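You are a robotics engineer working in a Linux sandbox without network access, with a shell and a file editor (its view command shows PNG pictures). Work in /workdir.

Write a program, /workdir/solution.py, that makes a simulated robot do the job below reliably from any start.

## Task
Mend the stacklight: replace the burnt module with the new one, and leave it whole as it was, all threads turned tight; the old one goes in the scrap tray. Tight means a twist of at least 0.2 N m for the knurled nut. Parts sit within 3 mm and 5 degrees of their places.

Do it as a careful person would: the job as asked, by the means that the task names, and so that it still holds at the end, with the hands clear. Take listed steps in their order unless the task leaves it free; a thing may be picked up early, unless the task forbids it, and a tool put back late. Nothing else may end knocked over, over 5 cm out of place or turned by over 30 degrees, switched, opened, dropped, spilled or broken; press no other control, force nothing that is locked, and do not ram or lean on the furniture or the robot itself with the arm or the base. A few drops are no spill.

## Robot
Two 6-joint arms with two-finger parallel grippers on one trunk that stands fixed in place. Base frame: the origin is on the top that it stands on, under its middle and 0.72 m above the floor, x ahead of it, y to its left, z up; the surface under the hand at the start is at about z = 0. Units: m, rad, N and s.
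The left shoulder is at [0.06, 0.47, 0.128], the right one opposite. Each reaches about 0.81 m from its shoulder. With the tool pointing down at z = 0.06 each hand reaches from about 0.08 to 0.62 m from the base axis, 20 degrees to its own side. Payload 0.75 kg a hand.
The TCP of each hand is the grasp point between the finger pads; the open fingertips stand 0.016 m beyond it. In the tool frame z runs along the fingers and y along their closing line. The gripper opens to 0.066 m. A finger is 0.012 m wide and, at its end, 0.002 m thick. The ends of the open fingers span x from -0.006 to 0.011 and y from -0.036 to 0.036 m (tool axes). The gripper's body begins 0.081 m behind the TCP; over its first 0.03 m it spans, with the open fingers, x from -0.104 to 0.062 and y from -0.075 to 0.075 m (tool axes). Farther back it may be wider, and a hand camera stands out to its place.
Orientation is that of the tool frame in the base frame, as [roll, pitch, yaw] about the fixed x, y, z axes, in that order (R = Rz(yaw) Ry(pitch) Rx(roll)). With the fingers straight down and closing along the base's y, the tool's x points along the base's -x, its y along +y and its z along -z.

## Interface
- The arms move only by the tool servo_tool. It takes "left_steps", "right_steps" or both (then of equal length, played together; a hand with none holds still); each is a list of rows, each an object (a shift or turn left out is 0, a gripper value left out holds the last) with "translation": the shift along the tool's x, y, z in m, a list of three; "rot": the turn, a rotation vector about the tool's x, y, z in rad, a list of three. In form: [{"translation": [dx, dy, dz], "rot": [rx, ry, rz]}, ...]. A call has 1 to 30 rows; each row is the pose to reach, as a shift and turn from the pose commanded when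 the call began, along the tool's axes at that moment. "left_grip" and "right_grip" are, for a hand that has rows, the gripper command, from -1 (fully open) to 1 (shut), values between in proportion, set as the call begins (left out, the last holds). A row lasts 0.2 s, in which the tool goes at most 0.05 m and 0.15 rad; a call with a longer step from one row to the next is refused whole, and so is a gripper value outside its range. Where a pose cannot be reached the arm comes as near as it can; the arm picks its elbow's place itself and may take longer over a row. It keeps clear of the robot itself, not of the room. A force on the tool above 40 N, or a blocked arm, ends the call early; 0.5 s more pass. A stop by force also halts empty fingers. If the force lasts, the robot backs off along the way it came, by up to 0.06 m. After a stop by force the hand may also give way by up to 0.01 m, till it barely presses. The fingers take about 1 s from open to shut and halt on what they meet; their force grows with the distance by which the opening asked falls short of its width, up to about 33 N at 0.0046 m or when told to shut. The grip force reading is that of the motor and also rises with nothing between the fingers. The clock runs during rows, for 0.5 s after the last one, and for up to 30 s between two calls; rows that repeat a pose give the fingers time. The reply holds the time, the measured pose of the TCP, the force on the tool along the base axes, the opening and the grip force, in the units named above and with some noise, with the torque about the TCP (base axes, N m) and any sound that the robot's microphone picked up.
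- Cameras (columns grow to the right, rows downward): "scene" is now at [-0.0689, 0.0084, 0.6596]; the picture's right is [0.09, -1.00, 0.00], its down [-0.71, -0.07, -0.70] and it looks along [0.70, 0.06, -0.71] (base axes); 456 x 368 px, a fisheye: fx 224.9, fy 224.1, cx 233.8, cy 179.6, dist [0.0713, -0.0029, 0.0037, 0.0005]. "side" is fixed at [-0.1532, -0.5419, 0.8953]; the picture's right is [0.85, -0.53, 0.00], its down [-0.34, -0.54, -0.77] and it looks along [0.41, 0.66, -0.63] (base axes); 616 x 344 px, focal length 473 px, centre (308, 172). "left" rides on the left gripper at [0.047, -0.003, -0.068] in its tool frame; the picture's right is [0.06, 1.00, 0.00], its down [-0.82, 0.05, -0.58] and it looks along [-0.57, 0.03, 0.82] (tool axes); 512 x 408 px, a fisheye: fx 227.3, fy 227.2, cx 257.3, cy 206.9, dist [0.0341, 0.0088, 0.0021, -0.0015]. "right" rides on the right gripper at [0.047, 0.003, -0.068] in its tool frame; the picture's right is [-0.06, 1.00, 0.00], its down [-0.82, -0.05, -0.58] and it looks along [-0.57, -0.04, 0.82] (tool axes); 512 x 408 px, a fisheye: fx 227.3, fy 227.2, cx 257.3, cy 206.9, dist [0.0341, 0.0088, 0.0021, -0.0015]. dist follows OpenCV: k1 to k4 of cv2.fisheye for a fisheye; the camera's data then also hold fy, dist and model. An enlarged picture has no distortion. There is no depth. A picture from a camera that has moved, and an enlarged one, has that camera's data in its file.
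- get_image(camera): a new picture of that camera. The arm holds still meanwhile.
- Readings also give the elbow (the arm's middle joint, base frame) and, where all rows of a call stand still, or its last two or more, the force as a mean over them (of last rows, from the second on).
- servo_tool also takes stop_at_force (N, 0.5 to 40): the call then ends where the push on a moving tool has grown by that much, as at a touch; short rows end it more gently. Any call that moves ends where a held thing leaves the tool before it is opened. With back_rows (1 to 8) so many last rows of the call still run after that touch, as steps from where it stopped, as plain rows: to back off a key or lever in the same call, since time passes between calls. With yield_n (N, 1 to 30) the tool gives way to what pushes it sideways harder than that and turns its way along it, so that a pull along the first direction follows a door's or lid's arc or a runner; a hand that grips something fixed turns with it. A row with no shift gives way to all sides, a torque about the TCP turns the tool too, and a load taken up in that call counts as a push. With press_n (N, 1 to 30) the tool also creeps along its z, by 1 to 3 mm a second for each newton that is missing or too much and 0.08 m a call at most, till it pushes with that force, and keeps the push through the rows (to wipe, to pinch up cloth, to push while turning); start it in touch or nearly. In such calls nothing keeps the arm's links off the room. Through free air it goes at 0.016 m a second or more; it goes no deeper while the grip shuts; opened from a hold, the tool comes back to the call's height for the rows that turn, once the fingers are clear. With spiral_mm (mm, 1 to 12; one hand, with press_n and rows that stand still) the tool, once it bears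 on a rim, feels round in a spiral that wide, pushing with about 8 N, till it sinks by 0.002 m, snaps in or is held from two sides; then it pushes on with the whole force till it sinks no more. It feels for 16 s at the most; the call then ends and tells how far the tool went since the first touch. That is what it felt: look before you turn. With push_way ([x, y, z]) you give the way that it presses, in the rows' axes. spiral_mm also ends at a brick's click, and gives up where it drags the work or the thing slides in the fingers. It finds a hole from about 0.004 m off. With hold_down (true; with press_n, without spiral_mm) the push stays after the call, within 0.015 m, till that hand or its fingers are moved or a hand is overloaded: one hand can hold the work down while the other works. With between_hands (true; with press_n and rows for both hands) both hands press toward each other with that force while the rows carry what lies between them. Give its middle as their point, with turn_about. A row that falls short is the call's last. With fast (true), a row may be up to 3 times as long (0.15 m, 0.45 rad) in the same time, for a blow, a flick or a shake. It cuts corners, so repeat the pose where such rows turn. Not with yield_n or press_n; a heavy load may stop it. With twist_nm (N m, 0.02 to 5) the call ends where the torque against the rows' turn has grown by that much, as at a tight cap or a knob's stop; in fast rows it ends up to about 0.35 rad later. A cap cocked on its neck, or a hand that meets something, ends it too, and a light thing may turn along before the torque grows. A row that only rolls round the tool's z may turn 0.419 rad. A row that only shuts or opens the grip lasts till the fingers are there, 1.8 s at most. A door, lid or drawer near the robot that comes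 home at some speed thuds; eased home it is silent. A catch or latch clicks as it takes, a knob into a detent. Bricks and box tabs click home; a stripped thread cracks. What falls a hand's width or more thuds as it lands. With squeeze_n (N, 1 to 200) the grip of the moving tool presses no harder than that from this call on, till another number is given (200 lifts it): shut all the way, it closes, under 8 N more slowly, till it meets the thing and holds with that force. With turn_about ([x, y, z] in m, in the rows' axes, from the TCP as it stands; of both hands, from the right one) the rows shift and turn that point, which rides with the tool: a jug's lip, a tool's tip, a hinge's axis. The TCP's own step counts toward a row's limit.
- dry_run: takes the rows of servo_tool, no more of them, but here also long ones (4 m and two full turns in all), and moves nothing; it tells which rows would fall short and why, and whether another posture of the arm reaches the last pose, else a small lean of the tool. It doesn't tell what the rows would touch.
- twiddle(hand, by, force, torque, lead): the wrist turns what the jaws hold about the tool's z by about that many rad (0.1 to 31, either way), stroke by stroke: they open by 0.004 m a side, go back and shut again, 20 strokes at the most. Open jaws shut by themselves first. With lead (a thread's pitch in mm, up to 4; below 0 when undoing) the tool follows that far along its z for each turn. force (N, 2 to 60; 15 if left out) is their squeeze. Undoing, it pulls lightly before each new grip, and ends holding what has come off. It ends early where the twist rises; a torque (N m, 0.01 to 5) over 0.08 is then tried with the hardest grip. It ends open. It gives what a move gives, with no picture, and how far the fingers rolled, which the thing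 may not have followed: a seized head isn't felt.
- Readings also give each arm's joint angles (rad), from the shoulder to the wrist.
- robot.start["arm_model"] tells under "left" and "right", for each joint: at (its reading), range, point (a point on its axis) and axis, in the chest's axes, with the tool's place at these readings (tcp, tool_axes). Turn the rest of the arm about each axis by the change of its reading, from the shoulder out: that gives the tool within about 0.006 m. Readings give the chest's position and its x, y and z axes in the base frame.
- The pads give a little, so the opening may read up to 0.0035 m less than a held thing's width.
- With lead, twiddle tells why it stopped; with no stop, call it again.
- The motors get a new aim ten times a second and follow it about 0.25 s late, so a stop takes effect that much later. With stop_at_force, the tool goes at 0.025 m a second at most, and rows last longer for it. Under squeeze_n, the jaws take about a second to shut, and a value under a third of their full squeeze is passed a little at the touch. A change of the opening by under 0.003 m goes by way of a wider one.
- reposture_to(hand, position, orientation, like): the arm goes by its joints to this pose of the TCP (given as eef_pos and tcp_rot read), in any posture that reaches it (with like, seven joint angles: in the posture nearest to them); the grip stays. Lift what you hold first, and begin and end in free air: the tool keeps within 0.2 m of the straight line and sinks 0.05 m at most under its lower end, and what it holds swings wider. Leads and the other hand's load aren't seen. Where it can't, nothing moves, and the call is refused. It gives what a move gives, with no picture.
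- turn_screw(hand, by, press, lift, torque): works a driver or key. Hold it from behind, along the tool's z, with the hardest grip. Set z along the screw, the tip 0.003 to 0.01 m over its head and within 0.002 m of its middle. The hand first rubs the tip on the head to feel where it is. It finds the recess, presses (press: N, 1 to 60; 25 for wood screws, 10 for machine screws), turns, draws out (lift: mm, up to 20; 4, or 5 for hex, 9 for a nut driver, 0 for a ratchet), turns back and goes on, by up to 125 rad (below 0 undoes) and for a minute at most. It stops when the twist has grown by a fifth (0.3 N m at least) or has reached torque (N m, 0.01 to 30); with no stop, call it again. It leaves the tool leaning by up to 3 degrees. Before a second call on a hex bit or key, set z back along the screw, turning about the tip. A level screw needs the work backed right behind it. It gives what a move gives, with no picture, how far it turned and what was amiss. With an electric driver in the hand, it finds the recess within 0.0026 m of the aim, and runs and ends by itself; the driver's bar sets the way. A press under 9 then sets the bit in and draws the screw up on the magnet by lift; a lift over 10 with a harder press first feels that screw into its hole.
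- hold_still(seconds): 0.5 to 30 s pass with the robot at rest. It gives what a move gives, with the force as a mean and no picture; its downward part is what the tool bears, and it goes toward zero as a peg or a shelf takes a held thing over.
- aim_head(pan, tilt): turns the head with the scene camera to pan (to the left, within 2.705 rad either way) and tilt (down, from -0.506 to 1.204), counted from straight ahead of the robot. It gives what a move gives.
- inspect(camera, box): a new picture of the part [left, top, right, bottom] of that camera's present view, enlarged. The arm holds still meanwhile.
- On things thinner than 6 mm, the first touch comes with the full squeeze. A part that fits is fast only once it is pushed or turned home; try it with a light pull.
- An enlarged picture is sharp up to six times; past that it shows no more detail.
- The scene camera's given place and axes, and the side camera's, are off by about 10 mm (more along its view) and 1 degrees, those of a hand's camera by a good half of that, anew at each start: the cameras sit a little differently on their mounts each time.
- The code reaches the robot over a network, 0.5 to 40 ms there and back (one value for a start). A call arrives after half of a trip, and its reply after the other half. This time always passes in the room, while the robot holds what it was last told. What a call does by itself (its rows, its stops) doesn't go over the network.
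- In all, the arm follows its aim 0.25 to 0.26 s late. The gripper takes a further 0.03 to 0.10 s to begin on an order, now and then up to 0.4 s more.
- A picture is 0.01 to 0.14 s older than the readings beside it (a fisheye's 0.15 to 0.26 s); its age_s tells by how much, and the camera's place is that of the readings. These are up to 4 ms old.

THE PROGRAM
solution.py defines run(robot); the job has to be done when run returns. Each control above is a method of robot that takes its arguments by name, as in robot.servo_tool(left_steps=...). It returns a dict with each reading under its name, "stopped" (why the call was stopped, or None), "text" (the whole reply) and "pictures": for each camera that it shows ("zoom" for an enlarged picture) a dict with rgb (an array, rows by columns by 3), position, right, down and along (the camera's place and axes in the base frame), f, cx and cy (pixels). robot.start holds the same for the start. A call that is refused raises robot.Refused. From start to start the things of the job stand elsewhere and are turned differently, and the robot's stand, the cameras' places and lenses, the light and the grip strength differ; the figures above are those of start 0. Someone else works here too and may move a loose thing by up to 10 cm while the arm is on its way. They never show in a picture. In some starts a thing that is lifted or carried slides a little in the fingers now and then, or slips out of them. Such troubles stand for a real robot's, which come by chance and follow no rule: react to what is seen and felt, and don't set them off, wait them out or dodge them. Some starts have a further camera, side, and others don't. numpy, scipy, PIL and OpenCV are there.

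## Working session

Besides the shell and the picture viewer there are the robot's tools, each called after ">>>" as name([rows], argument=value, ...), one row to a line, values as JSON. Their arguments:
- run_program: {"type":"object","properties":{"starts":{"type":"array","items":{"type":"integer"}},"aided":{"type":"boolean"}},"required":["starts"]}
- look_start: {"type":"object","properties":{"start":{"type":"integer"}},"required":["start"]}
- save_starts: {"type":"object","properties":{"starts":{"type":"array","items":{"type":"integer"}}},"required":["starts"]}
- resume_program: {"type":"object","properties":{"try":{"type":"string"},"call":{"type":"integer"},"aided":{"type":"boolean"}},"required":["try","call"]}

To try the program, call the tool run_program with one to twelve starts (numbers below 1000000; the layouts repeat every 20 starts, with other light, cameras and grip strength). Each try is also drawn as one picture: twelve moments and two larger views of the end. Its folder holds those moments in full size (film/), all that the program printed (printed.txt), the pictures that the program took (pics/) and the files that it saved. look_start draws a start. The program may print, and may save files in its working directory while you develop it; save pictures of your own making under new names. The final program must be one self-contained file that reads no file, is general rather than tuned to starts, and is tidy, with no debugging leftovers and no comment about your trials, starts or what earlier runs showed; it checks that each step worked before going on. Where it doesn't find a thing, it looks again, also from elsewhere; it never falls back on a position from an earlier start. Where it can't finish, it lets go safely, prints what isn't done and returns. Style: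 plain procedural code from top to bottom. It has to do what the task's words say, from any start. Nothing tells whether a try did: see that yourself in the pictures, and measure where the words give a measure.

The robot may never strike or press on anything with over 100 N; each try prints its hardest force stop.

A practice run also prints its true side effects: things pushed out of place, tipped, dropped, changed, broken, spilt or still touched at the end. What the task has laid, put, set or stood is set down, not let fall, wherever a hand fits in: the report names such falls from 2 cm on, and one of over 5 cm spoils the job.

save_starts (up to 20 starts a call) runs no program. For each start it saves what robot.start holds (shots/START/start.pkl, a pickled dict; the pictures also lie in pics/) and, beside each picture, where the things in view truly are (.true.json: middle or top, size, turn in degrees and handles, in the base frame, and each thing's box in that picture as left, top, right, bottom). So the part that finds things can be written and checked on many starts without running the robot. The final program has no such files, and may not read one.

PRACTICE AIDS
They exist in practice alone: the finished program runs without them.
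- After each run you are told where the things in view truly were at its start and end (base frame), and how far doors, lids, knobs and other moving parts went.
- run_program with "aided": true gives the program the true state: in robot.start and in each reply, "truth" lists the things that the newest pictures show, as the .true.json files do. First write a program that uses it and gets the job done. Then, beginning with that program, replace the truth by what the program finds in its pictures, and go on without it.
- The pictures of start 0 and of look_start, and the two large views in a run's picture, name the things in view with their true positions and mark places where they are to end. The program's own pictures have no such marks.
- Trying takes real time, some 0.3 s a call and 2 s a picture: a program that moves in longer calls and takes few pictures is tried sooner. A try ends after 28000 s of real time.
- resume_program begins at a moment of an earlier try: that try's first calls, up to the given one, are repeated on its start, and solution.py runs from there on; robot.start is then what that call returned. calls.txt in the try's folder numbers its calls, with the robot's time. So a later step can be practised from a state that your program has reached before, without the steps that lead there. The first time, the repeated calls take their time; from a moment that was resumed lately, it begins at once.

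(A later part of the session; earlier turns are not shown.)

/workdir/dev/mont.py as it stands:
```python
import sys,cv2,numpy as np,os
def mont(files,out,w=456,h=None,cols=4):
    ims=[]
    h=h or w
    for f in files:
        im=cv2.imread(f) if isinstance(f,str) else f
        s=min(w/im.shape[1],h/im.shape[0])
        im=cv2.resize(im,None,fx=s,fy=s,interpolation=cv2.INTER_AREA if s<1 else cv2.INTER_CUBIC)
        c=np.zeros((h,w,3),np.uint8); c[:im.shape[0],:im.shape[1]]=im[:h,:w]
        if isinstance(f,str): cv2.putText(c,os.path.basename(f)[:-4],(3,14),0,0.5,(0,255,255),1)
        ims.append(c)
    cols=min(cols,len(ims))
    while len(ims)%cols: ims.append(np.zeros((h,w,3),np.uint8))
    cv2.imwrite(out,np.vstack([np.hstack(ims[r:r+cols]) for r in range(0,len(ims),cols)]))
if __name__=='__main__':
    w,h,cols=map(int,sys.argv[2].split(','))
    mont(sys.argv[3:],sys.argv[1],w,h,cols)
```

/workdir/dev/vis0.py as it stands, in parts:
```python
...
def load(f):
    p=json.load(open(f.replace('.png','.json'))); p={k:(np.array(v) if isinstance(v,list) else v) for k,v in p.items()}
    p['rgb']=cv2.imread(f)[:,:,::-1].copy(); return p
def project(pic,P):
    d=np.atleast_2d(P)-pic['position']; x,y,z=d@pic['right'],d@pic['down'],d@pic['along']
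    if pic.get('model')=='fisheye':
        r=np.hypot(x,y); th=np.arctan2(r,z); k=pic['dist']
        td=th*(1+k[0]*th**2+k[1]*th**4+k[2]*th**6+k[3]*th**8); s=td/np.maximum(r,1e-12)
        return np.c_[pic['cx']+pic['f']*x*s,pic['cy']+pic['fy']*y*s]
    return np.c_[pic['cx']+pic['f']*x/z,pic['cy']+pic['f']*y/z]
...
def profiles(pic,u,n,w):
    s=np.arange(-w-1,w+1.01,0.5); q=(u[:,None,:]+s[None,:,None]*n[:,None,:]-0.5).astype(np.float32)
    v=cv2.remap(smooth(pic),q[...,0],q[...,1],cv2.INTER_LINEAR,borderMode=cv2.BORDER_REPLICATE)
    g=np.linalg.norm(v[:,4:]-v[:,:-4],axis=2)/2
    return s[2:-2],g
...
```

```bash
cd /workdir && cat > dev/t5.py <<'E'
import pickle,sys,numpy as np
from scipy.spatial.transform import Rotation as Rot
from scipy.optimize import least_squares
np.set_printoptions(precision=1,suppress=True,linewidth=200)
rec,am=pickle.load(open(sys.argv[1]+'/rec.pkl','rb')); m=am['left']
def fk(q):
    p=np.array(m['tcp']); R=np.array(m['tool_axes']).T
    for j in (6,5,4,3,1,0):
        a=np.array(m['axis'][j]); Q=Rot.from_rotvec(a/np.linalg.norm(a)*(q[j]-m['at'][j])).as_matrix(); c=np.array(m['point'][j])
        p=c+Q@(p-c); R=Q@R
    return p+[0,0,0.128],R
J=[0,1,3,4,5,6]
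def ik(p,R,q0):
    def res(x):
        q=q0.copy(); q[J]=x; a,B=fk(q); return np.r_[a-p,0.2*Rot.from_matrix(B@R.T).as_rotvec()]
    q=q0.copy(); q[J]=least_squares(res,q0[J]).x; return q
u=np.array([0.19,-0.23,0]); u/=np.linalg.norm(u); B=np.array([u,np.cross([0,0,1],u),[0,0,1]])
lo,hi=int(sys.argv[2]),int(sys.argv[3]); st=int(sys.argv[4]) if len(sys.argv)>4 else 1
for i,(tag,t,cp,cR,p,R,q,F,T) in list(enumerate(rec))[lo:hi:st]:
    qc=ik(cp,cR,q); qr=ik(p,R,q)
    print(i,f'{tag:8s}{t:6.1f}','cmd',B@(cp-[0.25,0.24,0.26])*1e3,'err rtz',B@(p-cp)*1e3,'rot',np.degrees(B@Rot.from_matrix(R@cR.T).as_rotvec()),'dq mrad',(qr-qc)[J]*1e3,'F',B@F)
E
python3 dev/t5.py runs/015_start0 0 17;python3 dev/t5.py runs/015_start0 17 53 3; python3 dev/t5.py runs/015_start0 53 69;python3 dev/t5.py runs/015_start0 69 105 3
```

```text
0 first      2.2 cmd [0. 0. 0.] err rtz [ 0.6  1.6 -1.6] rot [0.1 0.5 0.2] dq mrad [-4.3  6.6 -1.3 -1.6  2.6 -1.7] F [9.1 0.7 4.6]
1 tanout     3.1 cmd [-0. 30.  0.] err rtz [-0.6 -0.2 -1.8] rot [ 0.1  0.5 -0.1] dq mrad [ 2.2  3.3  2.7 -2.5  2.8  0.7] F [ 0.9 -0.5 -2. ]
2 tan1       4.4 cmd [0. 0. 0.] err rtz [ 0.9  1.1 -1.7] rot [ 0.1  0.4 -0.1] dq mrad [-2.5  7.  -1.3 -1.6  1.3 -3.9] F [8.4 1.5 4.6]
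3 hold       5.4 cmd [0. 0. 0.] err rtz [ 0.8  1.  -1.7] rot [ 0.1  0.4 -0.1] dq mrad [-2.3  6.8 -1.1 -1.6  1.3 -3.7] F [ 8.  -0.2  3.5]
4 hold       6.4 cmd [0. 0. 0.] err rtz [ 0.8  1.  -1.8] rot [ 0.1  0.4 -0.1] dq mrad [-2.3  6.8 -0.8 -1.6  1.  -3.7] F [6.7 0.  3.4]
5 hold       7.9 cmd [0. 0. 0.] err rtz [ 0.7  1.  -1.8] rot [ 0.1  0.4 -0.1] dq mrad [-2.2  6.3 -0.3 -1.6  1.  -3.6] F [7.1 0.4 3.5]
6 hold      10.4 cmd [0. 0. 0.] err rtz [ 0.5  0.9 -1.8] rot [ 0.1  0.4 -0.1] dq mrad [-1.9  5.7  0.4 -1.6  1.  -3.3] F [6.5 0.1 3.4]
7 hold      14.9 cmd [0. 0. 0.] err rtz [ 0.1  0.9 -1.8] rot [ 0.1  0.4 -0.1] dq mrad [-1.8  4.3  1.8 -1.6  1.  -3.2] F [ 4.  -0.3  1.9]
8 hold      23.4 cmd [0. 0. 0.] err rtz [-0.2  0.7 -1.6] rot [ 0.1  0.3 -0.2] dq mrad [-1.2  2.1  3.2 -1.6 -0.4 -4.6] F [4.  0.2 0.8]
9 tanout    24.1 cmd [ -0. -30.   0.] err rtz [-1.6  0.8 -1.6] rot [ 0.1  0.3 -0.2] dq mrad [-1.4 -2.4  7.8 -1.1 -0.2 -4.7] F [-3.   0.3 -3.4]
10 tan-1     25.2 cmd [0. 0. 0.] err rtz [ 0.1 -0.3 -1.4] rot [ 0.1  0.3 -0.2] dq mrad [ 2.2  3.2  1.5 -1.6  0.3 -1.2] F [ 2.5 -0.3  0.1]
11 hold      26.3 cmd [0. 0. 0.] err rtz [ 0.1 -0.3 -1.4] rot [ 0.1  0.2 -0.2] dq mrad [ 2.2  1.9  2.8 -1.6 -1.7 -1.2] F [ 2.7 -0.7  0. ]
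12 hold      27.3 cmd [0. 0. 0.] err rtz [ 0.1 -0.3 -1.4] rot [ 0.1  0.2 -0.2] dq mrad [ 2.2  1.9  2.8 -1.6 -1.7 -1.2] F [ 1.8 -0.5 -0.2]
13 hold      28.8 cmd [0. 0. 0.] err rtz [ 0.  -0.3 -1.3] rot [ 0.1  0.2 -0.2] dq mrad [ 2.   1.7  2.7 -1.6 -1.4 -1.4] F [ 2.9 -0.2 -0.1]
14 hold      31.3 cmd [0. 0. 0.] err rtz [ 0.  -0.3 -1.2] rot [ 0.1  0.2 -0.2] dq mrad [ 2.   1.7  2.3 -1.6 -1.  -1.4] F [ 2.6 -0.8 -0.1]
15 hold      35.8 cmd [0. 0. 0.] err rtz [-0.1 -0.2 -1. ] rot [ 0.1  0.2 -0.1] dq mrad [ 1.8  2.2  1.2 -1.6  0.6  0.4] F [ 1.4 -0.4 -0.2]
16 hold      44.3 cmd [0. 0. 0.] err rtz [-0.2 -0.4 -0.9] rot [ 0.1  0.1 -0.1] dq mrad [ 2.3  0.5  2.5 -1.6 -1.   0.9] F [2.  1.  0.5]
17 tanramp   45.0 cmd [0. 1. 0.] err rtz [-0.2 -1.4 -0.9] rot [ 0.1  0.1 -0.2] dq mrad [ 5.7  0.5  2.5 -1.6 -1.   2.3] F [ 0.2 -0.7  0.2]
20 tanramp   47.1 cmd [0. 4. 0.] err rtz [-0.6  0.4 -0.7] rot [ 0.1  0.1 -0.2] dq mrad [-0.1 -0.7  3.1 -1.6 -0.4 -3.5] F [ 0.9 -0.8  0.4]
23 tanramp   49.3 cmd [0. 7. 0.] err rtz [-0.3 -1.1 -0.8] rot [ 0.1  0.1 -0.2] dq mrad [ 4.9 -0.1  2.8 -1.6 -0.7  1.5] F [ 1.5 -1.3  0.2]
26 tanramp   51.4 cmd [ 0. 10.  0.] err rtz [-0.6 -1.3 -0.6] rot [ 0.1  0.1 -0.2] dq mrad [ 5.5 -1.   3.  -1.7 -0.1  2.1] F [-1.3  0.3 -1.1]
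29 tanramp   53.6 cmd [-0. 11.  0.] err rtz [-0.5  0.  -0.6] rot [ 0.1  0.1 -0.2] dq mrad [ 0.9 -0.5  2.5 -1.7 -0.1 -2.4] F [-0.2  0.4  0. ]
32 tanramp   55.7 cmd [-0.  8.  0.] err rtz [-0.4  0.3 -0.7] rot [ 0.1  0.1 -0.1] dq mrad [-0.1 -0.1  2.4 -1.7 -0.4 -1.5] F [ 1.   0.6 -0.1]
35 tanramp   57.9 cmd [-0.  5.  0.] err rtz [-0.4  1.8 -0.6] rot [ 0.1 -0.  -0.1] dq mrad [-5.2 -1.5  3.5 -1.6 -2.  -6.5] F [0.8 0.6 0.2]
38 tanramp   60.0 cmd [-0.  2.  0.] err rtz [-0.3  0.7 -0.5] rot [ 0.1 -0.  -0.1] dq mrad [-1.2 -1.   2.6 -1.6 -1.7 -2.6] F [-0.1  0.3 -0.3]
41 tanramp   62.1 cmd [-0. -1.  0.] err rtz [-0.3  0.6 -0.6] rot [ 0.1 -0.  -0.1] dq mrad [-1.  -1.2  3.2 -1.6 -2.  -2.4] F [ 0.1  0.6 -0.5]
44 tanramp   64.3 cmd [ 0. -4.  0.] err rtz [-0.3  0.5 -0.4] rot [ 0.1 -0.  -0.2] dq mrad [-0.6 -1.1  2.5 -1.6 -1.3 -3.9] F [-0.2 -0.1 -1.5]
47 tanramp   66.4 cmd [ 0. -7.  0.] err rtz [-0.6  0.6 -0.4] rot [ 0.1 -0.  -0.1] dq mrad [-1.  -2.1  3.4 -1.6 -1.3 -2.3] F [-0.2  1.3 -0.6]
50 tanramp   68.6 cmd [ -0. -10.   0.] err rtz [-0.7  0.4 -0.4] rot [ 0.1 -0.  -0.1] dq mrad [-0.3 -2.2  3.6 -1.6 -1.3 -1.6] F [1.1 1.5 2.2]
53 radout    70.9 cmd [30.  0.  0.] err rtz [-2.3 -0.3 -0.6] rot [ 0.1 -0.1 -0.2] dq mrad [ 1.8 -9.3 12.1 -1.6 -4.9 -1.6] F [-8.  -0.3 -5. ]
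54 rad1      72.2 cmd [0. 0. 0.] err rtz [ 1.9 -0.2 -2.6] rot [ 0.1  0.5 -0.1] dq mrad [ 1.9 11.3 -2.6 -1.6  0.3 -0.5] F [ 9.3 -0.7  5.4]
55 hold      73.2 cmd [0. 0. 0.] err rtz [ 1.7 -0.2 -2.8] rot [ 0.1  0.5 -0.1] dq mrad [ 1.7 10.5 -1.2 -1.6 -0.4 -0.7] F [9.  0.1 3.5]
56 hold      74.2 cmd [0. 0. 0.] err rtz [ 1.5 -0.2 -2.8] rot [ 0.1  0.5 -0.1] dq mrad [ 1.8 10.1 -0.7 -1.6 -0.4 -0.6] F [ 9.2 -0.5  4.9]
57 hold      75.7 cmd [0. 0. 0.] err rtz [ 1.4 -0.1 -2.8] rot [ 0.1  0.5 -0.1] dq mrad [ 1.6  9.8 -0.5 -1.6 -0.4 -0.8] F [8.6 0.4 3.7]
58 hold      78.2 cmd [0. 0. 0.] err rtz [ 1.4 -0.2 -2.8] rot [ 0.1  0.5 -0.1] dq mrad [ 1.8  9.6 -0.2 -1.6 -0.4 -0.6] F [ 7.3 -0.9  3.2]
59 hold      82.8 cmd [0. 0. 0.] err rtz [ 1.  -0.2 -2.7] rot [ 0.1  0.4 -0.1] dq mrad [ 1.7  7.2  1.9 -1.6 -2.  -0.7] F [ 5.5 -0.3  2.3]
60 hold      91.2 cmd [0. 0. 0.] err rtz [ 0.5 -0.2 -2.7] rot [ 0.1  0.4 -0.1] dq mrad [ 1.6  5.5  3.5 -1.6 -2.   0.2] F [4.1 0.4 1.3]
61 radout    92.0 cmd [-30.   0.   0.] err rtz [ 2.6  0.2 -1.7] rot [ 0.1 -0.  -0.1] dq mrad [ 0.6  8.1 -1.6 -1.6 -6.5 -0.8] F [ 8.  -0.1  3.9]
62 rad-1     93.1 cmd [0. 0. 0.] err rtz [-3.4 -0.2 -1.2] rot [ 0.1  0.1 -0.1] dq mrad [  1.7 -10.1  14.1  -1.6  -1.9   0.3] F [-7.3  0.2 -4.6]
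63 hold      94.1 cmd [0. 0. 0.] err rtz [-3.  -0.3 -1.2] rot [ 0.1  0.1 -0.1] dq mrad [ 2.  -8.7 12.6 -1.6 -2.   0.7] F [-6.1  0.3 -4.6]
64 hold      95.1 cmd [0. 0. 0.] err rtz [-2.8 -0.3 -1. ] rot [ 0.1 -0.  -0.1] dq mrad [ 2.  -9.5 12.8 -1.6 -3.3  0.6] F [-5.9  0.4 -4.6]
65 hold      96.6 cmd [0. 0. 0.] err rtz [-2.3 -0.2 -0.8] rot [ 0.1 -0.  -0.1] dq mrad [ 1.6 -7.8 10.5 -1.6 -2.6  0.2] F [-5.5 -0.4 -4.4]
66 hold      99.1 cmd [0. 0. 0.] err rtz [-2.1 -0.2 -0.6] rot [ 0.1 -0.  -0.1] dq mrad [ 1.8 -7.1  9.  -1.6 -2.   0.4] F [-4.6  0.2 -3.4]
67 hold     103.6 cmd [0. 0. 0.] err rtz [-1.7 -0.2 -0.4] rot [ 0.1 -0.1 -0.1] dq mrad [ 1.6 -6.9  8.2 -1.6 -3.3  0.2] F [-4.  -0.2 -1.7]
68 hold     112.1 cmd [0. 0. 0.] err rtz [-1.6 -0.  -0.4] rot [ 0.1 -0.1 -0.1] dq mrad [ 1.1 -6.5  7.8 -1.6 -3.3 -0.3] F [-2.5 -0.  -1.3]
69 radramp  112.8 cmd [1. 0. 0.] err rtz [-2.6 -0.  -0.4] rot [ 0.1 -0.1 -0.1] dq mrad [ 1.1 -9.8 11.1 -1.6 -3.3 -0.3] F [-4.1  0.8 -3.8]
72 radramp  115.0 cmd [4. 0. 0.] err rtz [-2.8  0.2 -1.3] rot [ 0.1 -0.  -0.1] dq mrad [ 0.4 -9.6 14.  -1.6 -4.4 -0.9] F [-7.6 -0.4 -5.7]
75 radramp  117.1 cmd [7. 0. 0.] err rtz [-2.5  0.1 -1. ] rot [ 0.1 -0.  -0.1] dq mrad [ 0.8 -8.6 12.1 -1.6 -3.5 -0.6] F [-6.7  0.7 -5.8]
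78 radramp  119.2 cmd [10. -0.  0.] err rtz [-2.9  0.1 -1. ] rot [ 0.1 -0.  -0.1] dq mrad [ 0.7 -9.8 13.4 -1.6 -3.6 -0.7] F [-8.6  0.5 -4.5]
81 radramp  121.4 cmd [11.  0.  0.] err rtz [-1.5  0.1 -0.9] rot [ 0.1 -0.  -0.1] dq mrad [ 0.9 -5.1  8.3 -1.6 -3.2 -0.5] F [-4.4 -0.5 -2.1]
84 radramp  123.5 cmd [8. 0. 0.] err rtz [ 1.4 -0.  -0.9] rot [ 0.1 -0.  -0.1] dq mrad [ 1.1  4.5 -1.6 -1.6 -2.9 -0.3] F [ 5.8 -0.9  2.3]
87 radramp  125.7 cmd [5. 0. 0.] err rtz [ 2.6 -0.1 -2.2] rot [ 0.1  0.3 -0.1] dq mrad [ 1.2 11.2 -4.1 -1.6 -2.1 -0.2] F [10.4  0.1  3.4]
90 radramp  127.8 cmd [ 2. -0.  0.] err rtz [ 2.6 -0.1 -2. ] rot [ 0.1  0.2 -0.1] dq mrad [ 1.2 10.  -3.4 -1.6 -3.6 -0.1] F [ 9.8 -0.3  3.2]
93 radramp  130.0 cmd [-1.  0.  0.] err rtz [ 2.1  0.1 -2.8] rot [ 0.1  0.4 -0.1] dq mrad [ 0.7 10.8 -1.4 -1.6 -2.4 -0.7] F [8.9 0.  2.5]
96 radramp  132.1 cmd [-4. -0.  0.] err rtz [ 2.4  0.1 -2. ] rot [ 0.1  0.2 -0.1] dq mrad [ 0.9  9.8 -3.  -1.6 -2.8 -0.5] F [ 9.7 -0.1  4. ]
99 radramp  134.3 cmd [-7. -0.  0.] err rtz [ 2.  -0.  -2.2] rot [ 0.1  0.3 -0.1] dq mrad [ 1.2  9.3 -1.7 -1.6 -2.6 -0.1] F [10.  -0.1  4.4]
102 radramp  136.4 cmd [-10.   0.   0.] err rtz [ 1.9  0.1 -2. ] rot [ 0.1  0.2 -0.1] dq mrad [ 0.8  8.2 -1.3 -1.6 -3.  -0.6] F [ 9.2 -0.3  3.9]
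```

```bash
cd /workdir && python3 dev/t5.py runs/015_start0 105 121 | grep -v hold;python3 dev/t5.py runs/015_start0 121 157 4; python3 dev/t5.py runs/015_start0 157 180 | grep -v out; echo; python3 dev/t5.py runs/015_start8 0 121 | grep -v 'hold\|ramp\|out'; python3 dev/t5.py runs/015_start8 157 180 | grep -v out
```

```text
105 upout    138.8 cmd [ 0.  0. 30.] err rtz [-1.8 -0.1 -1.8] rot [ 0.1 -0.2 -0.1] dq mrad [  1.4  -9.5  15.7  -1.6 -10.2  -0.1] F [-7.7 -0.4 -5.9]
106 up1      140.1 cmd [0. 0. 0.] err rtz [ 1.1  0.  -0.5] rot [ 0.1  0.2 -0.1] dq mrad [ 1.   5.9 -4.3 -1.6  2.3 -0.4] F [6.7 0.4 4.5]
113 upout    159.8 cmd [  0.   0. -30.] err rtz [ 0.9 -0.3  0.7] rot [ 0.1  0.2 -0.2] dq mrad [ 2.   5.7 -8.  -1.6  6.3 -1.3] F [ 6.6 -0.2  4.5]
114 up-1     160.9 cmd [0. 0. 0.] err rtz [-1.  -0.1 -4.8] rot [ 0.1  0.5 -0.1] dq mrad [ 1.4  0.8 15.3 -1.6 -8.1 -1. ] F [-1.5 -0.4 -5.5]
121 upramp   180.7 cmd [0. 0. 1.] err rtz [-1.   0.2 -2.9] rot [ 0.1  0.2 -0.1] dq mrad [ 0.4 -1.5 11.2 -1.6 -5.7 -1.9] F [-3.4 -0.5 -5.6]
125 upramp   183.5 cmd [0. 0. 5.] err rtz [-1.3  0.  -3.2] rot [ 0.1  0.1 -0.1] dq mrad [ 1.  -3.9 14.6 -1.6 -8.7 -0.4] F [-3.5 -0.6 -4.9]
129 upramp   186.4 cmd [0. 0. 9.] err rtz [-0.8 -0.1 -1.4] rot [ 0.1 -0.  -0.1] dq mrad [ 1.6 -3.   7.7 -1.6 -4.7  0.1] F [-6.8 -0.9 -5.7]
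133 upramp   189.2 cmd [ 0.  0. 11.] err rtz [-1.1 -0.1 -0.3] rot [ 0.1 -0.1 -0.1] dq mrad [ 1.4 -4.5  5.5 -1.6 -2.  -0. ] F [-6.2 -1.1 -4.7]
137 upramp   192.1 cmd [0. 0. 7.] err rtz [-0.4  0.1  2.8] rot [ 0.1 -0.3 -0.1] dq mrad [ 0.7 -3.6 -5.7 -1.6  4.4 -1.7] F [ 2.4 -0.1  5.5]
141 upramp   194.9 cmd [0. 0. 3.] err rtz [-0.2  0.1  1.1] rot [ 0.1 -0.1 -0.2] dq mrad [ 0.6 -1.5 -2.2 -1.6  1.7 -2.8] F [5.  0.9 5.2]
145 upramp   197.8 cmd [ 0.  0. -1.] err rtz [0.1 0.3 0.9] rot [ 0.1 -0.1 -0.2] dq mrad [ 0.1 -0.7 -2.3 -1.6  1.  -3.3] F [ 4.8 -1.   4.7]
149 upramp   200.7 cmd [ 0.  0. -5.] err rtz [-0.1  0.1  0.4] rot [ 0.1 -0.  -0.2] dq mrad [ 0.9 -0.2 -1.2 -1.6  1.3 -2.5] F [4.4 0.1 4.6]
153 upramp   203.5 cmd [ 0.  0. -9.] err rtz [ 0.5 -0.   0.7] rot [ 0.1 -0.1 -0.1] dq mrad [ 1.1  0.5 -2.8 -1.6  0.3 -1.2] F [ 4.2 -0.5  4.5]
158 back     207.5 cmd [0. 0. 0.] err rtz [ 2.4  0.5 -1.9] rot [ 0.1  0.5 -0.1] dq mrad [ 0.  13.1 -6.8 -2.6  2.7 -2.4] F [ 9.1 -0.5  4.5]
159 dither   213.0 cmd [0. 0. 0.] err rtz [-0.5  0.5 -2. ] rot [ 0.3  0.3 -0.1] dq mrad [ 2.   1.2  5.6 -5.6 -1.7  0.3] F [2.5 1.2 1.3]
160 hold     216.5 cmd [0. 0. 0.] err rtz [-0.4  0.5 -1.8] rot [ 0.2  0.2 -0.1] dq mrad [ 0.9  0.2  5.9 -3.6 -3.  -0.7] F [-1.4  0.2 -1.7]
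162 back     218.3 cmd [0. 0. 0.] err rtz [ 0.9  0.6 -2.3] rot [ 0.2  0.5 -0.1] dq mrad [ 0.5  8.1 -0.4 -3.6  1.3 -1.1] F [8.7 0.7 4.8]
163 dither   223.9 cmd [0. 0. 0.] err rtz [ 0.  -0.8 -1.4] rot [0.1 0.1 0. ] dq mrad [ 3.7  0.9  3.7 -1.6 -2.7  4.3] F [-1.1  0.3 -2.9]
164 hold     227.4 cmd [0. 0. 0.] err rtz [ 0.  -0.8 -1.1] rot [0.1 0.  0. ] dq mrad [ 3.7 -0.3  4.  -1.6 -3.7  4.3] F [-0.7 -0.2 -1.4]
167 back     230.5 cmd [0. 0. 0.] err rtz [-2.2 -0.4 -2. ] rot [ 0.2 -0.2  0. ] dq mrad [ 3.6 -9.8 16.4 -3.6 -9.6  4.1] F [-6.7  0.5 -5.1]
168 dither   236.0 cmd [0. 0. 0.] err rtz [-0.2  0.1 -1.7] rot [0.2 0.3 0. ] dq mrad [ 2.2  2.1  3.6 -3.6 -0.7  2.7] F [ 2.8 -0.5  1.5]
169 hold     239.5 cmd [0. 0. 0.] err rtz [-0.3 -0.  -1.7] rot [0.2 0.2 0. ] dq mrad [ 2.5  0.6  5.1 -3.6 -2.7  2.9] F [3.4 1.1 2.3]
171 back     241.4 cmd [0. 0. 0.] err rtz [-2.3 -0.6 -1.6] rot [ 0.3 -0.1 -0.1] dq mrad [ 5.7 -9.2 14.5 -5.6 -7.3  4. ] F [-7.  -0.5 -5.6]
172 dither   246.9 cmd [0. 0. 0.] err rtz [-0.4  0.2 -2. ] rot [0.3 0.3 0. ] dq mrad [ 3.1  1.5  5.2 -5.6 -1.7  3.4] F [-1.6  0.1 -2.5]
173 hold     250.4 cmd [0. 0. 0.] err rtz [-0.3  0.1 -1.6] rot [0.2 0.2 0. ] dq mrad [ 2.   1.2  4.2 -3.6 -1.4  2.5] F [-0.3  1.  -2.2]

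0 first      2.3 cmd [0. 0. 0.] err rtz [-0.3 -0.3  2.6] rot [ 0.2 -0.6  0.2] dq mrad [ 3.5 -6.6 -2.1 -3.7 -1.3  6.9] F [-0.5  0.7  3.6]
2 tan1       4.5 cmd [0. 0. 0.] err rtz [ 1.1  1.8 -1. ] rot [ 0.1  0.2 -0.2] dq mrad [-5.   6.  -2.6 -1.6  0.6 -9.3] F [1.  0.2 0.2]
10 tan-1     25.6 cmd [0. 0. 0.] err rtz [ 0.2 -1.  -1.4] rot [ 0.2  0.4 -0.1] dq mrad [ 5.6  5.  -0.3 -3.6  2.3  3.1] F [ 4.3 -0.9  2. ]
54 rad1      73.3 cmd [0. 0. 0.] err rtz [ 3.9 -0.4 -3.8] rot [ 0.2  0.8 -0.2] dq mrad [ 3.7 21.1 -8.5 -3.6  1.4  0.2] F [8.7 0.2 5.1]
62 rad-1     94.3 cmd [0. 0. 0.] err rtz [-2.9  0.4 -2.2] rot [ 0.2  0.6 -0.1] dq mrad [ 1.2 -3.7 11.1 -3.6  2.6 -1.3] F [-6.4 -0.8 -3.5]
106 up1      142.2 cmd [0. 0. 0.] err rtz [ 1.8  0.  -1.9] rot [ 0.2  0.7 -0.1] dq mrad [ 2.3 13.3 -7.  -3.6  5.7 -0.3] F [7.8 0.3 5.5]
114 up-1     163.1 cmd [0. 0. 0.] err rtz [-0.1 -0.1 -6.5] rot [ 0.2  1.  -0.2] dq mrad [ 2.7  9.3 12.5 -3.6 -4.8 -0.9] F [-1.  -0.1 -5.2]
158 back     210.5 cmd [0. 0. 0.] err rtz [ 5.6  3.4 -2.8] rot [ 0.1  0.8 -0.2] dq mrad [-10.1  26.7 -17.6  -1.8   4.9 -14.6] F [9.6 1.4 5.1]
159 dither   216.1 cmd [0. 0. 0.] err rtz [ 0.4 -0.1 -3.9] rot [0.1 0.7 0. ] dq mrad [ 1.4  8.2  4.8 -1.6 -1.1  2. ] F [-0.6  0.7 -3.6]
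160 hold     219.6 cmd [0. 0. 0.] err rtz [ 0.5 -0.  -3.6] rot [0.2 0.6 0. ] dq mrad [ 2.5  7.9  4.2 -3.6 -1.1  2.9] F [-0.1 -0.1 -2.7]
162 back     221.5 cmd [0. 0. 0.] err rtz [ 2.3 -1.  -1.7] rot [ 0.2  0.6 -0.1] dq mrad [ 5.6 13.6 -7.9 -3.6  4.4  4.1] F [ 8.9 -0.5  4.9]
163 dither   227.0 cmd [0. 0. 0.] err rtz [-0.4  0.3 -3.2] rot [ 0.1  0.6 -0.2] dq mrad [ 0.   4.4  6.3 -1.6 -0.7 -3.4] F [-2.   0.5 -3.1]
164 hold     230.5 cmd [0. 0. 0.] err rtz [-0.2  0.3 -2.7] rot [ 0.1  0.5 -0.2] dq mrad [ 0.2  4.6  4.5 -1.6 -0.1 -3.2] F [-1.3 -0.2 -2.7]
167 back     233.7 cmd [0. 0. 0.] err rtz [-2.1 -1.3 -1.6] rot [ 0.1  0.1 -0.1] dq mrad [ 5.6 -6.1 11.5 -1.6 -3.3  4.2] F [-6.2  0.5 -5.3]
168 dither   239.3 cmd [0. 0. 0.] err rtz [ 0.4 -0.6 -2.1] rot [0.1 0.6 0. ] dq mrad [ 3.   8.  -0.9 -1.6  4.   3.7] F [-1.3 -1.  -3.5]
169 hold     242.8 cmd [0. 0. 0.] err rtz [ 0.4 -0.6 -1.9] rot [0.1 0.6 0. ] dq mrad [ 3.   8.  -1.6 -1.6  4.6  3.7] F [-0.   0.8 -1.5]
171 back     244.8 cmd [0. 0. 0.] err rtz [-1.4  0.  -1.3] rot [0.1 0.4 0. ] dq mrad [ 1.  -0.4  4.8 -1.6  2.6  1.7] F [-6.4  0.5 -5.3]
172 dither   250.3 cmd [0. 0. 0.] err rtz [ 0.7 -0.2 -2.3] rot [0.2 0.4 0.2] dq mrad [ 3.1  6.3  1.4 -3.6 -0.7  5.5] F [1.2 1.2 1.1]
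173 hold     253.8 cmd [0. 0. 0.] err rtz [ 0.7 -0.4 -2.3] rot [0.2 0.4 0.2] dq mrad [ 3.6  6.4  1.3 -3.6 -0.7  6. ] F [1.5 0.9 1. ]
```

```bash
cd /workdir && cat > dev/t4.py <<'E'
from vis0 import *
log=pickle.load(open('runs/005_start0/log.pkl','rb'))[:6]
# params: Ax,Az,Bx,Bz,y0, far slope dx/dz, outer thickness, outer dx/dz, outer dy/dz, gap
def lines(x,w,side):
    Ax,Az,Bx,Bz,y0,sf,th,ox,oy,gap=x
    y=y0+side*(w/2+gap)
    A=np.array([Ax,y,Az]);B=np.array([Bx,y,Bz]);O=A+[0,side*th,0]
    return [(A+(B-A)*0.15,A+(B-A)*0.85),(B+np.array([sf,0,-1])*0.002,B+np.array([sf,0,-1])*0.035),(O+np.array([ox,side*oy,-1])*0.002,O+np.array([ox,side*oy,-1])*0.02)]
def ray(p,tp,tR,u):
    return tR.T@(p['position']-tp),tR.T@(p['along']+p['right']*(u[0]-p['cx'])/p['f']+p['down']*(u[1]-p['cy'])/p['f'])
fr=[(p,np.array(rd['left_eef_pos']),Rot.from_euler('xyz',rd['left_tcp_rot']).as_matrix(),rd['left_grip_width']) for t,p,rd in log]
p,tp,tR,w=fr[0]; print(p['f'])
def tri(u1,u2):
    c,d1=ray(p,tp,tR,u1);_,d2=ray(p,tp,tR,u2); t=np.linalg.lstsq(np.c_[d2,-d1],[0,w,0],rcond=None)[0]; return c+t[0]*d2,c+t[1]*d1
A=tri((78.6,136.9),(430.9,157.4));B=tri((87.6,185.9),(417.4,204.4)); print(A,B)
x=np.array([A[0][0],A[0][2],B[0][0],B[0][2],(A[0][1]+A[1][1])/2,-0.3,0.002,0.3,0.5,0])
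best=None
for sf in (-0.2,-0.3,-0.4):
 for oy in (0.3,0.5):
  x[5]=sf;x[8]=oy;x[7]=0.3; xx=x.copy()
  for wd in (25,15,8,4,3):
    ob=[]
    for p,tp,tR,w in fr[:4]+fr[5:]:
        for side in (-1,1):
            for k,(a,b) in enumerate(lines(xx,w,side)):
                s=np.linspace(0,1,15)[:,None]; u=project(p,tp+(a+(b-a)*s)@tR.T); t=u[-1]-u[0]; t/=np.linalg.norm(t); n=np.tile([t[1],-t[0]],(15,1))
                ss,g=profiles(p,u,n,wd); off=ss[np.argmax(g*np.exp(-0.5*(ss/wd)**2),1)]; ok=(u[:,0]>4)&(u[:,0]<508)&(u[:,1]<508)
                ob.append((p,tp,tR,w,side,k,(u+n*off[:,None])[ok]))
    def res(x):
        out=[]
        for p,tp,tR,w,side,k,q in ob:
            a,b=lines(x,w,side)[k]; u=project(p,tp+np.array([a,b])@tR.T); t=u[1]-u[0]; t/=np.linalg.norm(t); out.append((q-u[0])@[t[1],-t[0]])
        return np.concatenate(out)
    o=least_squares(res,xx,loss='cauchy',f_scale=max(0.7,wd/5),x_scale=[1e-3]*5+[.03,1e-3,.03,.03,1e-3]); xx=o.x
  print(xx,np.mean(np.abs(o.fun)<1.2),o.cost)
E
python3 dev/t4.py
```

```text
481.2
(array([0.0135, 0.0312, 0.0178]), array([ 0.0137, -0.0351,  0.0179])) (array([0.0032, 0.0312, 0.0181]), array([ 0.0035, -0.0351,  0.0183]))
[ 0.0136  0.0188  0.0031  0.0191 -0.0019 -0.1755 -0.001   0.222   0.4039  0.0003] 0.7123287671232876 100.07375133149252
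[ 0.0138  0.0189  0.003   0.0191 -0.0019 -0.174  -0.0016  0.2016  0.4619  0.0003] 0.7204545454545455 101.15320923718575
[ 0.0137  0.0189  0.003   0.0191 -0.0019 -0.1748 -0.0011  0.2134  0.4168  0.0003] 0.7181818181818181 101.05484738442144
[ 0.0136  0.0189  0.003   0.0191 -0.0019 -0.175  -0.0009  0.2195  0.4078  0.0003] 0.7100456621004566 101.56314933076185
[ 0.0138  0.0189  0.0031  0.0191 -0.0019 -0.1757 -0.0016  0.2097  0.4346  0.0003] 0.7214611872146118 100.90978217492248
[ 0.0137  0.0189  0.0031  0.0191 -0.0019 -0.1754 -0.001   0.2093  0.4262  0.0003] 0.7113636363636363 100.583584208692
```

```bash
cd /workdir && python3 - <<'E'
import re
s=open('dev/t4.py').read()
s=s.replace("for sf in (-0.2,-0.3,-0.4):\n for oy in (0.3,0.5):","for sf in (-0.175,):\n for oy in (0.4,0.6,0.8,1.0):").replace("x[7]=0.3","x[7]=0.175")
s+='''
  im=[]
  for p,tp,tR,w in fr[:4]:
    a=p['rgb'][:,:,::-1].copy()
    for side in (-1,1):
        for q,r in lines(xx,w,side):
            for u in project(p,tp+(q+(r-q)*np.linspace(0,1,10)[:,None])@tR.T): cv2.circle(a,tuple(np.round((u-0.5)*16).astype(int)),24,(255,0,255),-1,cv2.LINE_AA,4)
    im.append(a[100:350])
from mont import mont
mont(im,'dev/m.png',768,375,2)
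'''
open('dev/t4.py','w').write(s)
E
python3 dev/t4.py
```

```text
481.2
(array([0.0135, 0.0312, 0.0178]), array([ 0.0137, -0.0351,  0.0179])) (array([0.0032, 0.0312, 0.0181]), array([ 0.0035, -0.0351,  0.0183]))
[ 0.0135  0.0189  0.003   0.0191 -0.0019 -0.1744 -0.0008  0.219   0.4067  0.0003] 0.7129840546697038 100.89907706857338
[ 0.0136  0.0189  0.0031  0.0191 -0.0019 -0.1753 -0.0008  0.2061  0.436   0.0003] 0.700228832951945 100.31807665572215
[ 0.0135  0.0189  0.003   0.0191 -0.0019 -0.1731 -0.0006  0.2135  0.4154  0.0003] 0.7054794520547946 99.37099671812666
[ 0.0135  0.019   0.003   0.0191 -0.0019 -0.1735 -0.0008  0.2114  0.4233  0.0003] 0.7031963470319634 99.80434424945842
```

View /workdir/dev/m.png

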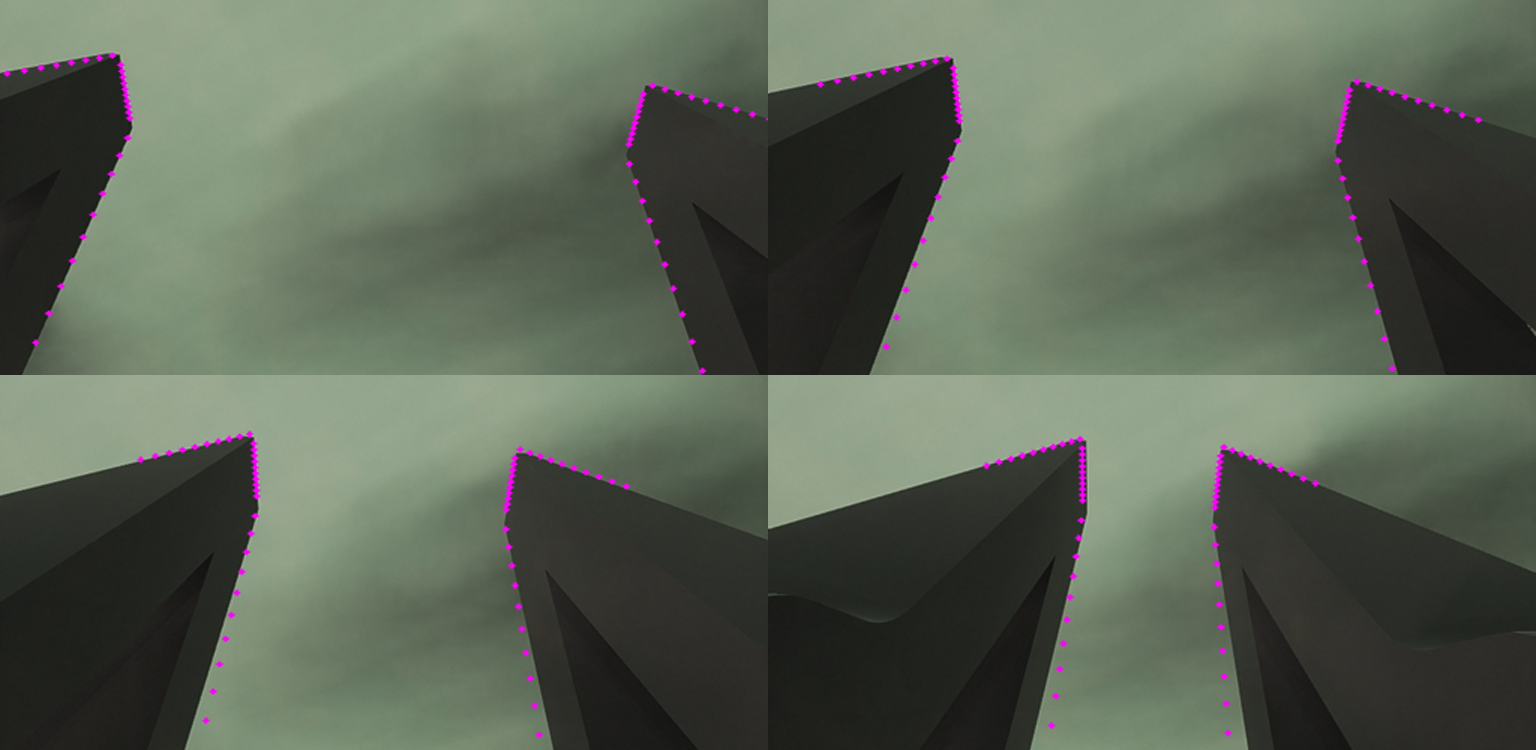

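```bash
cd /workdir && python3 - <<'E'
s=open('dev/t4.py').read()
s=s.replace("oy,gap=x","oy,gap,toe=x").replace("np.array([sf,0,-1])","np.array([sf,side*toe,-1])").replace("0.5,0])","0.5,0,0.04])").replace(".03,.03,1e-3]",".03,.03,1e-3,.03]")
s=s.replace("fr=[(p,np.array(rd['left_eef_pos']),Rot.from_euler('xyz',rd['left_tcp_rot']).as_matrix(),rd['left_grip_width']) for t,p,rd in log]",
"""fr=[]
M=np.mean([Rot.from_euler('xyz',rd['left_tcp_rot']).as_matrix().T@np.c_[p['right'],p['down'],p['along']] for t,p,rd in log],0); C=np.mean([Rot.from_euler('xyz',rd['left_tcp_rot']).as_matrix().T@(p['position']-rd['left_eef_pos']) for t,p,rd in log],0); print(M,C)
for (t,p,rd),w in zip(log,(0.066,0.0495,0.033,0.0165,0.0033,0.066)):
    tR=np.c_[p['right'],p['down'],p['along']]@M.T; fr.append((p,p['position']-tR@C,tR,w))""")
s=s.replace("(0.4,0.6,0.8,1.0)","(0.4,0.6)").replace("np.set","#").replace("print(xx,","print(list(xx.round(5)),")
open('dev/t4.py','w').write(s)
E
python3 dev/t4.py | sed 's/np.float64//g'
```

```text
[[ 0.0582 -0.817  -0.5737]
 [ 0.9983  0.0476  0.0334]
 [-0.     -0.5747  0.8184]] [ 0.0477 -0.003  -0.0685]
481.2
(array([0.0133, 0.0311, 0.0174]), array([ 0.0135, -0.0349,  0.0174])) (array([0.0031, 0.0311, 0.0177]), array([ 0.0033, -0.0349,  0.0178]))
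[(0.01313), (0.01823), (0.0031), (0.01839), (-0.00189), (-0.37075), (0.00183), (0.19613), (0.45071), (0.00015), (0.10444)] 1.0 36.8884291782526
[(0.01317), (0.01821), (0.0031), (0.01839), (-0.00189), (-0.37005), (0.00169), (0.18995), (0.47293), (0.00015), (0.10436)] 1.0 36.26073187271143
```

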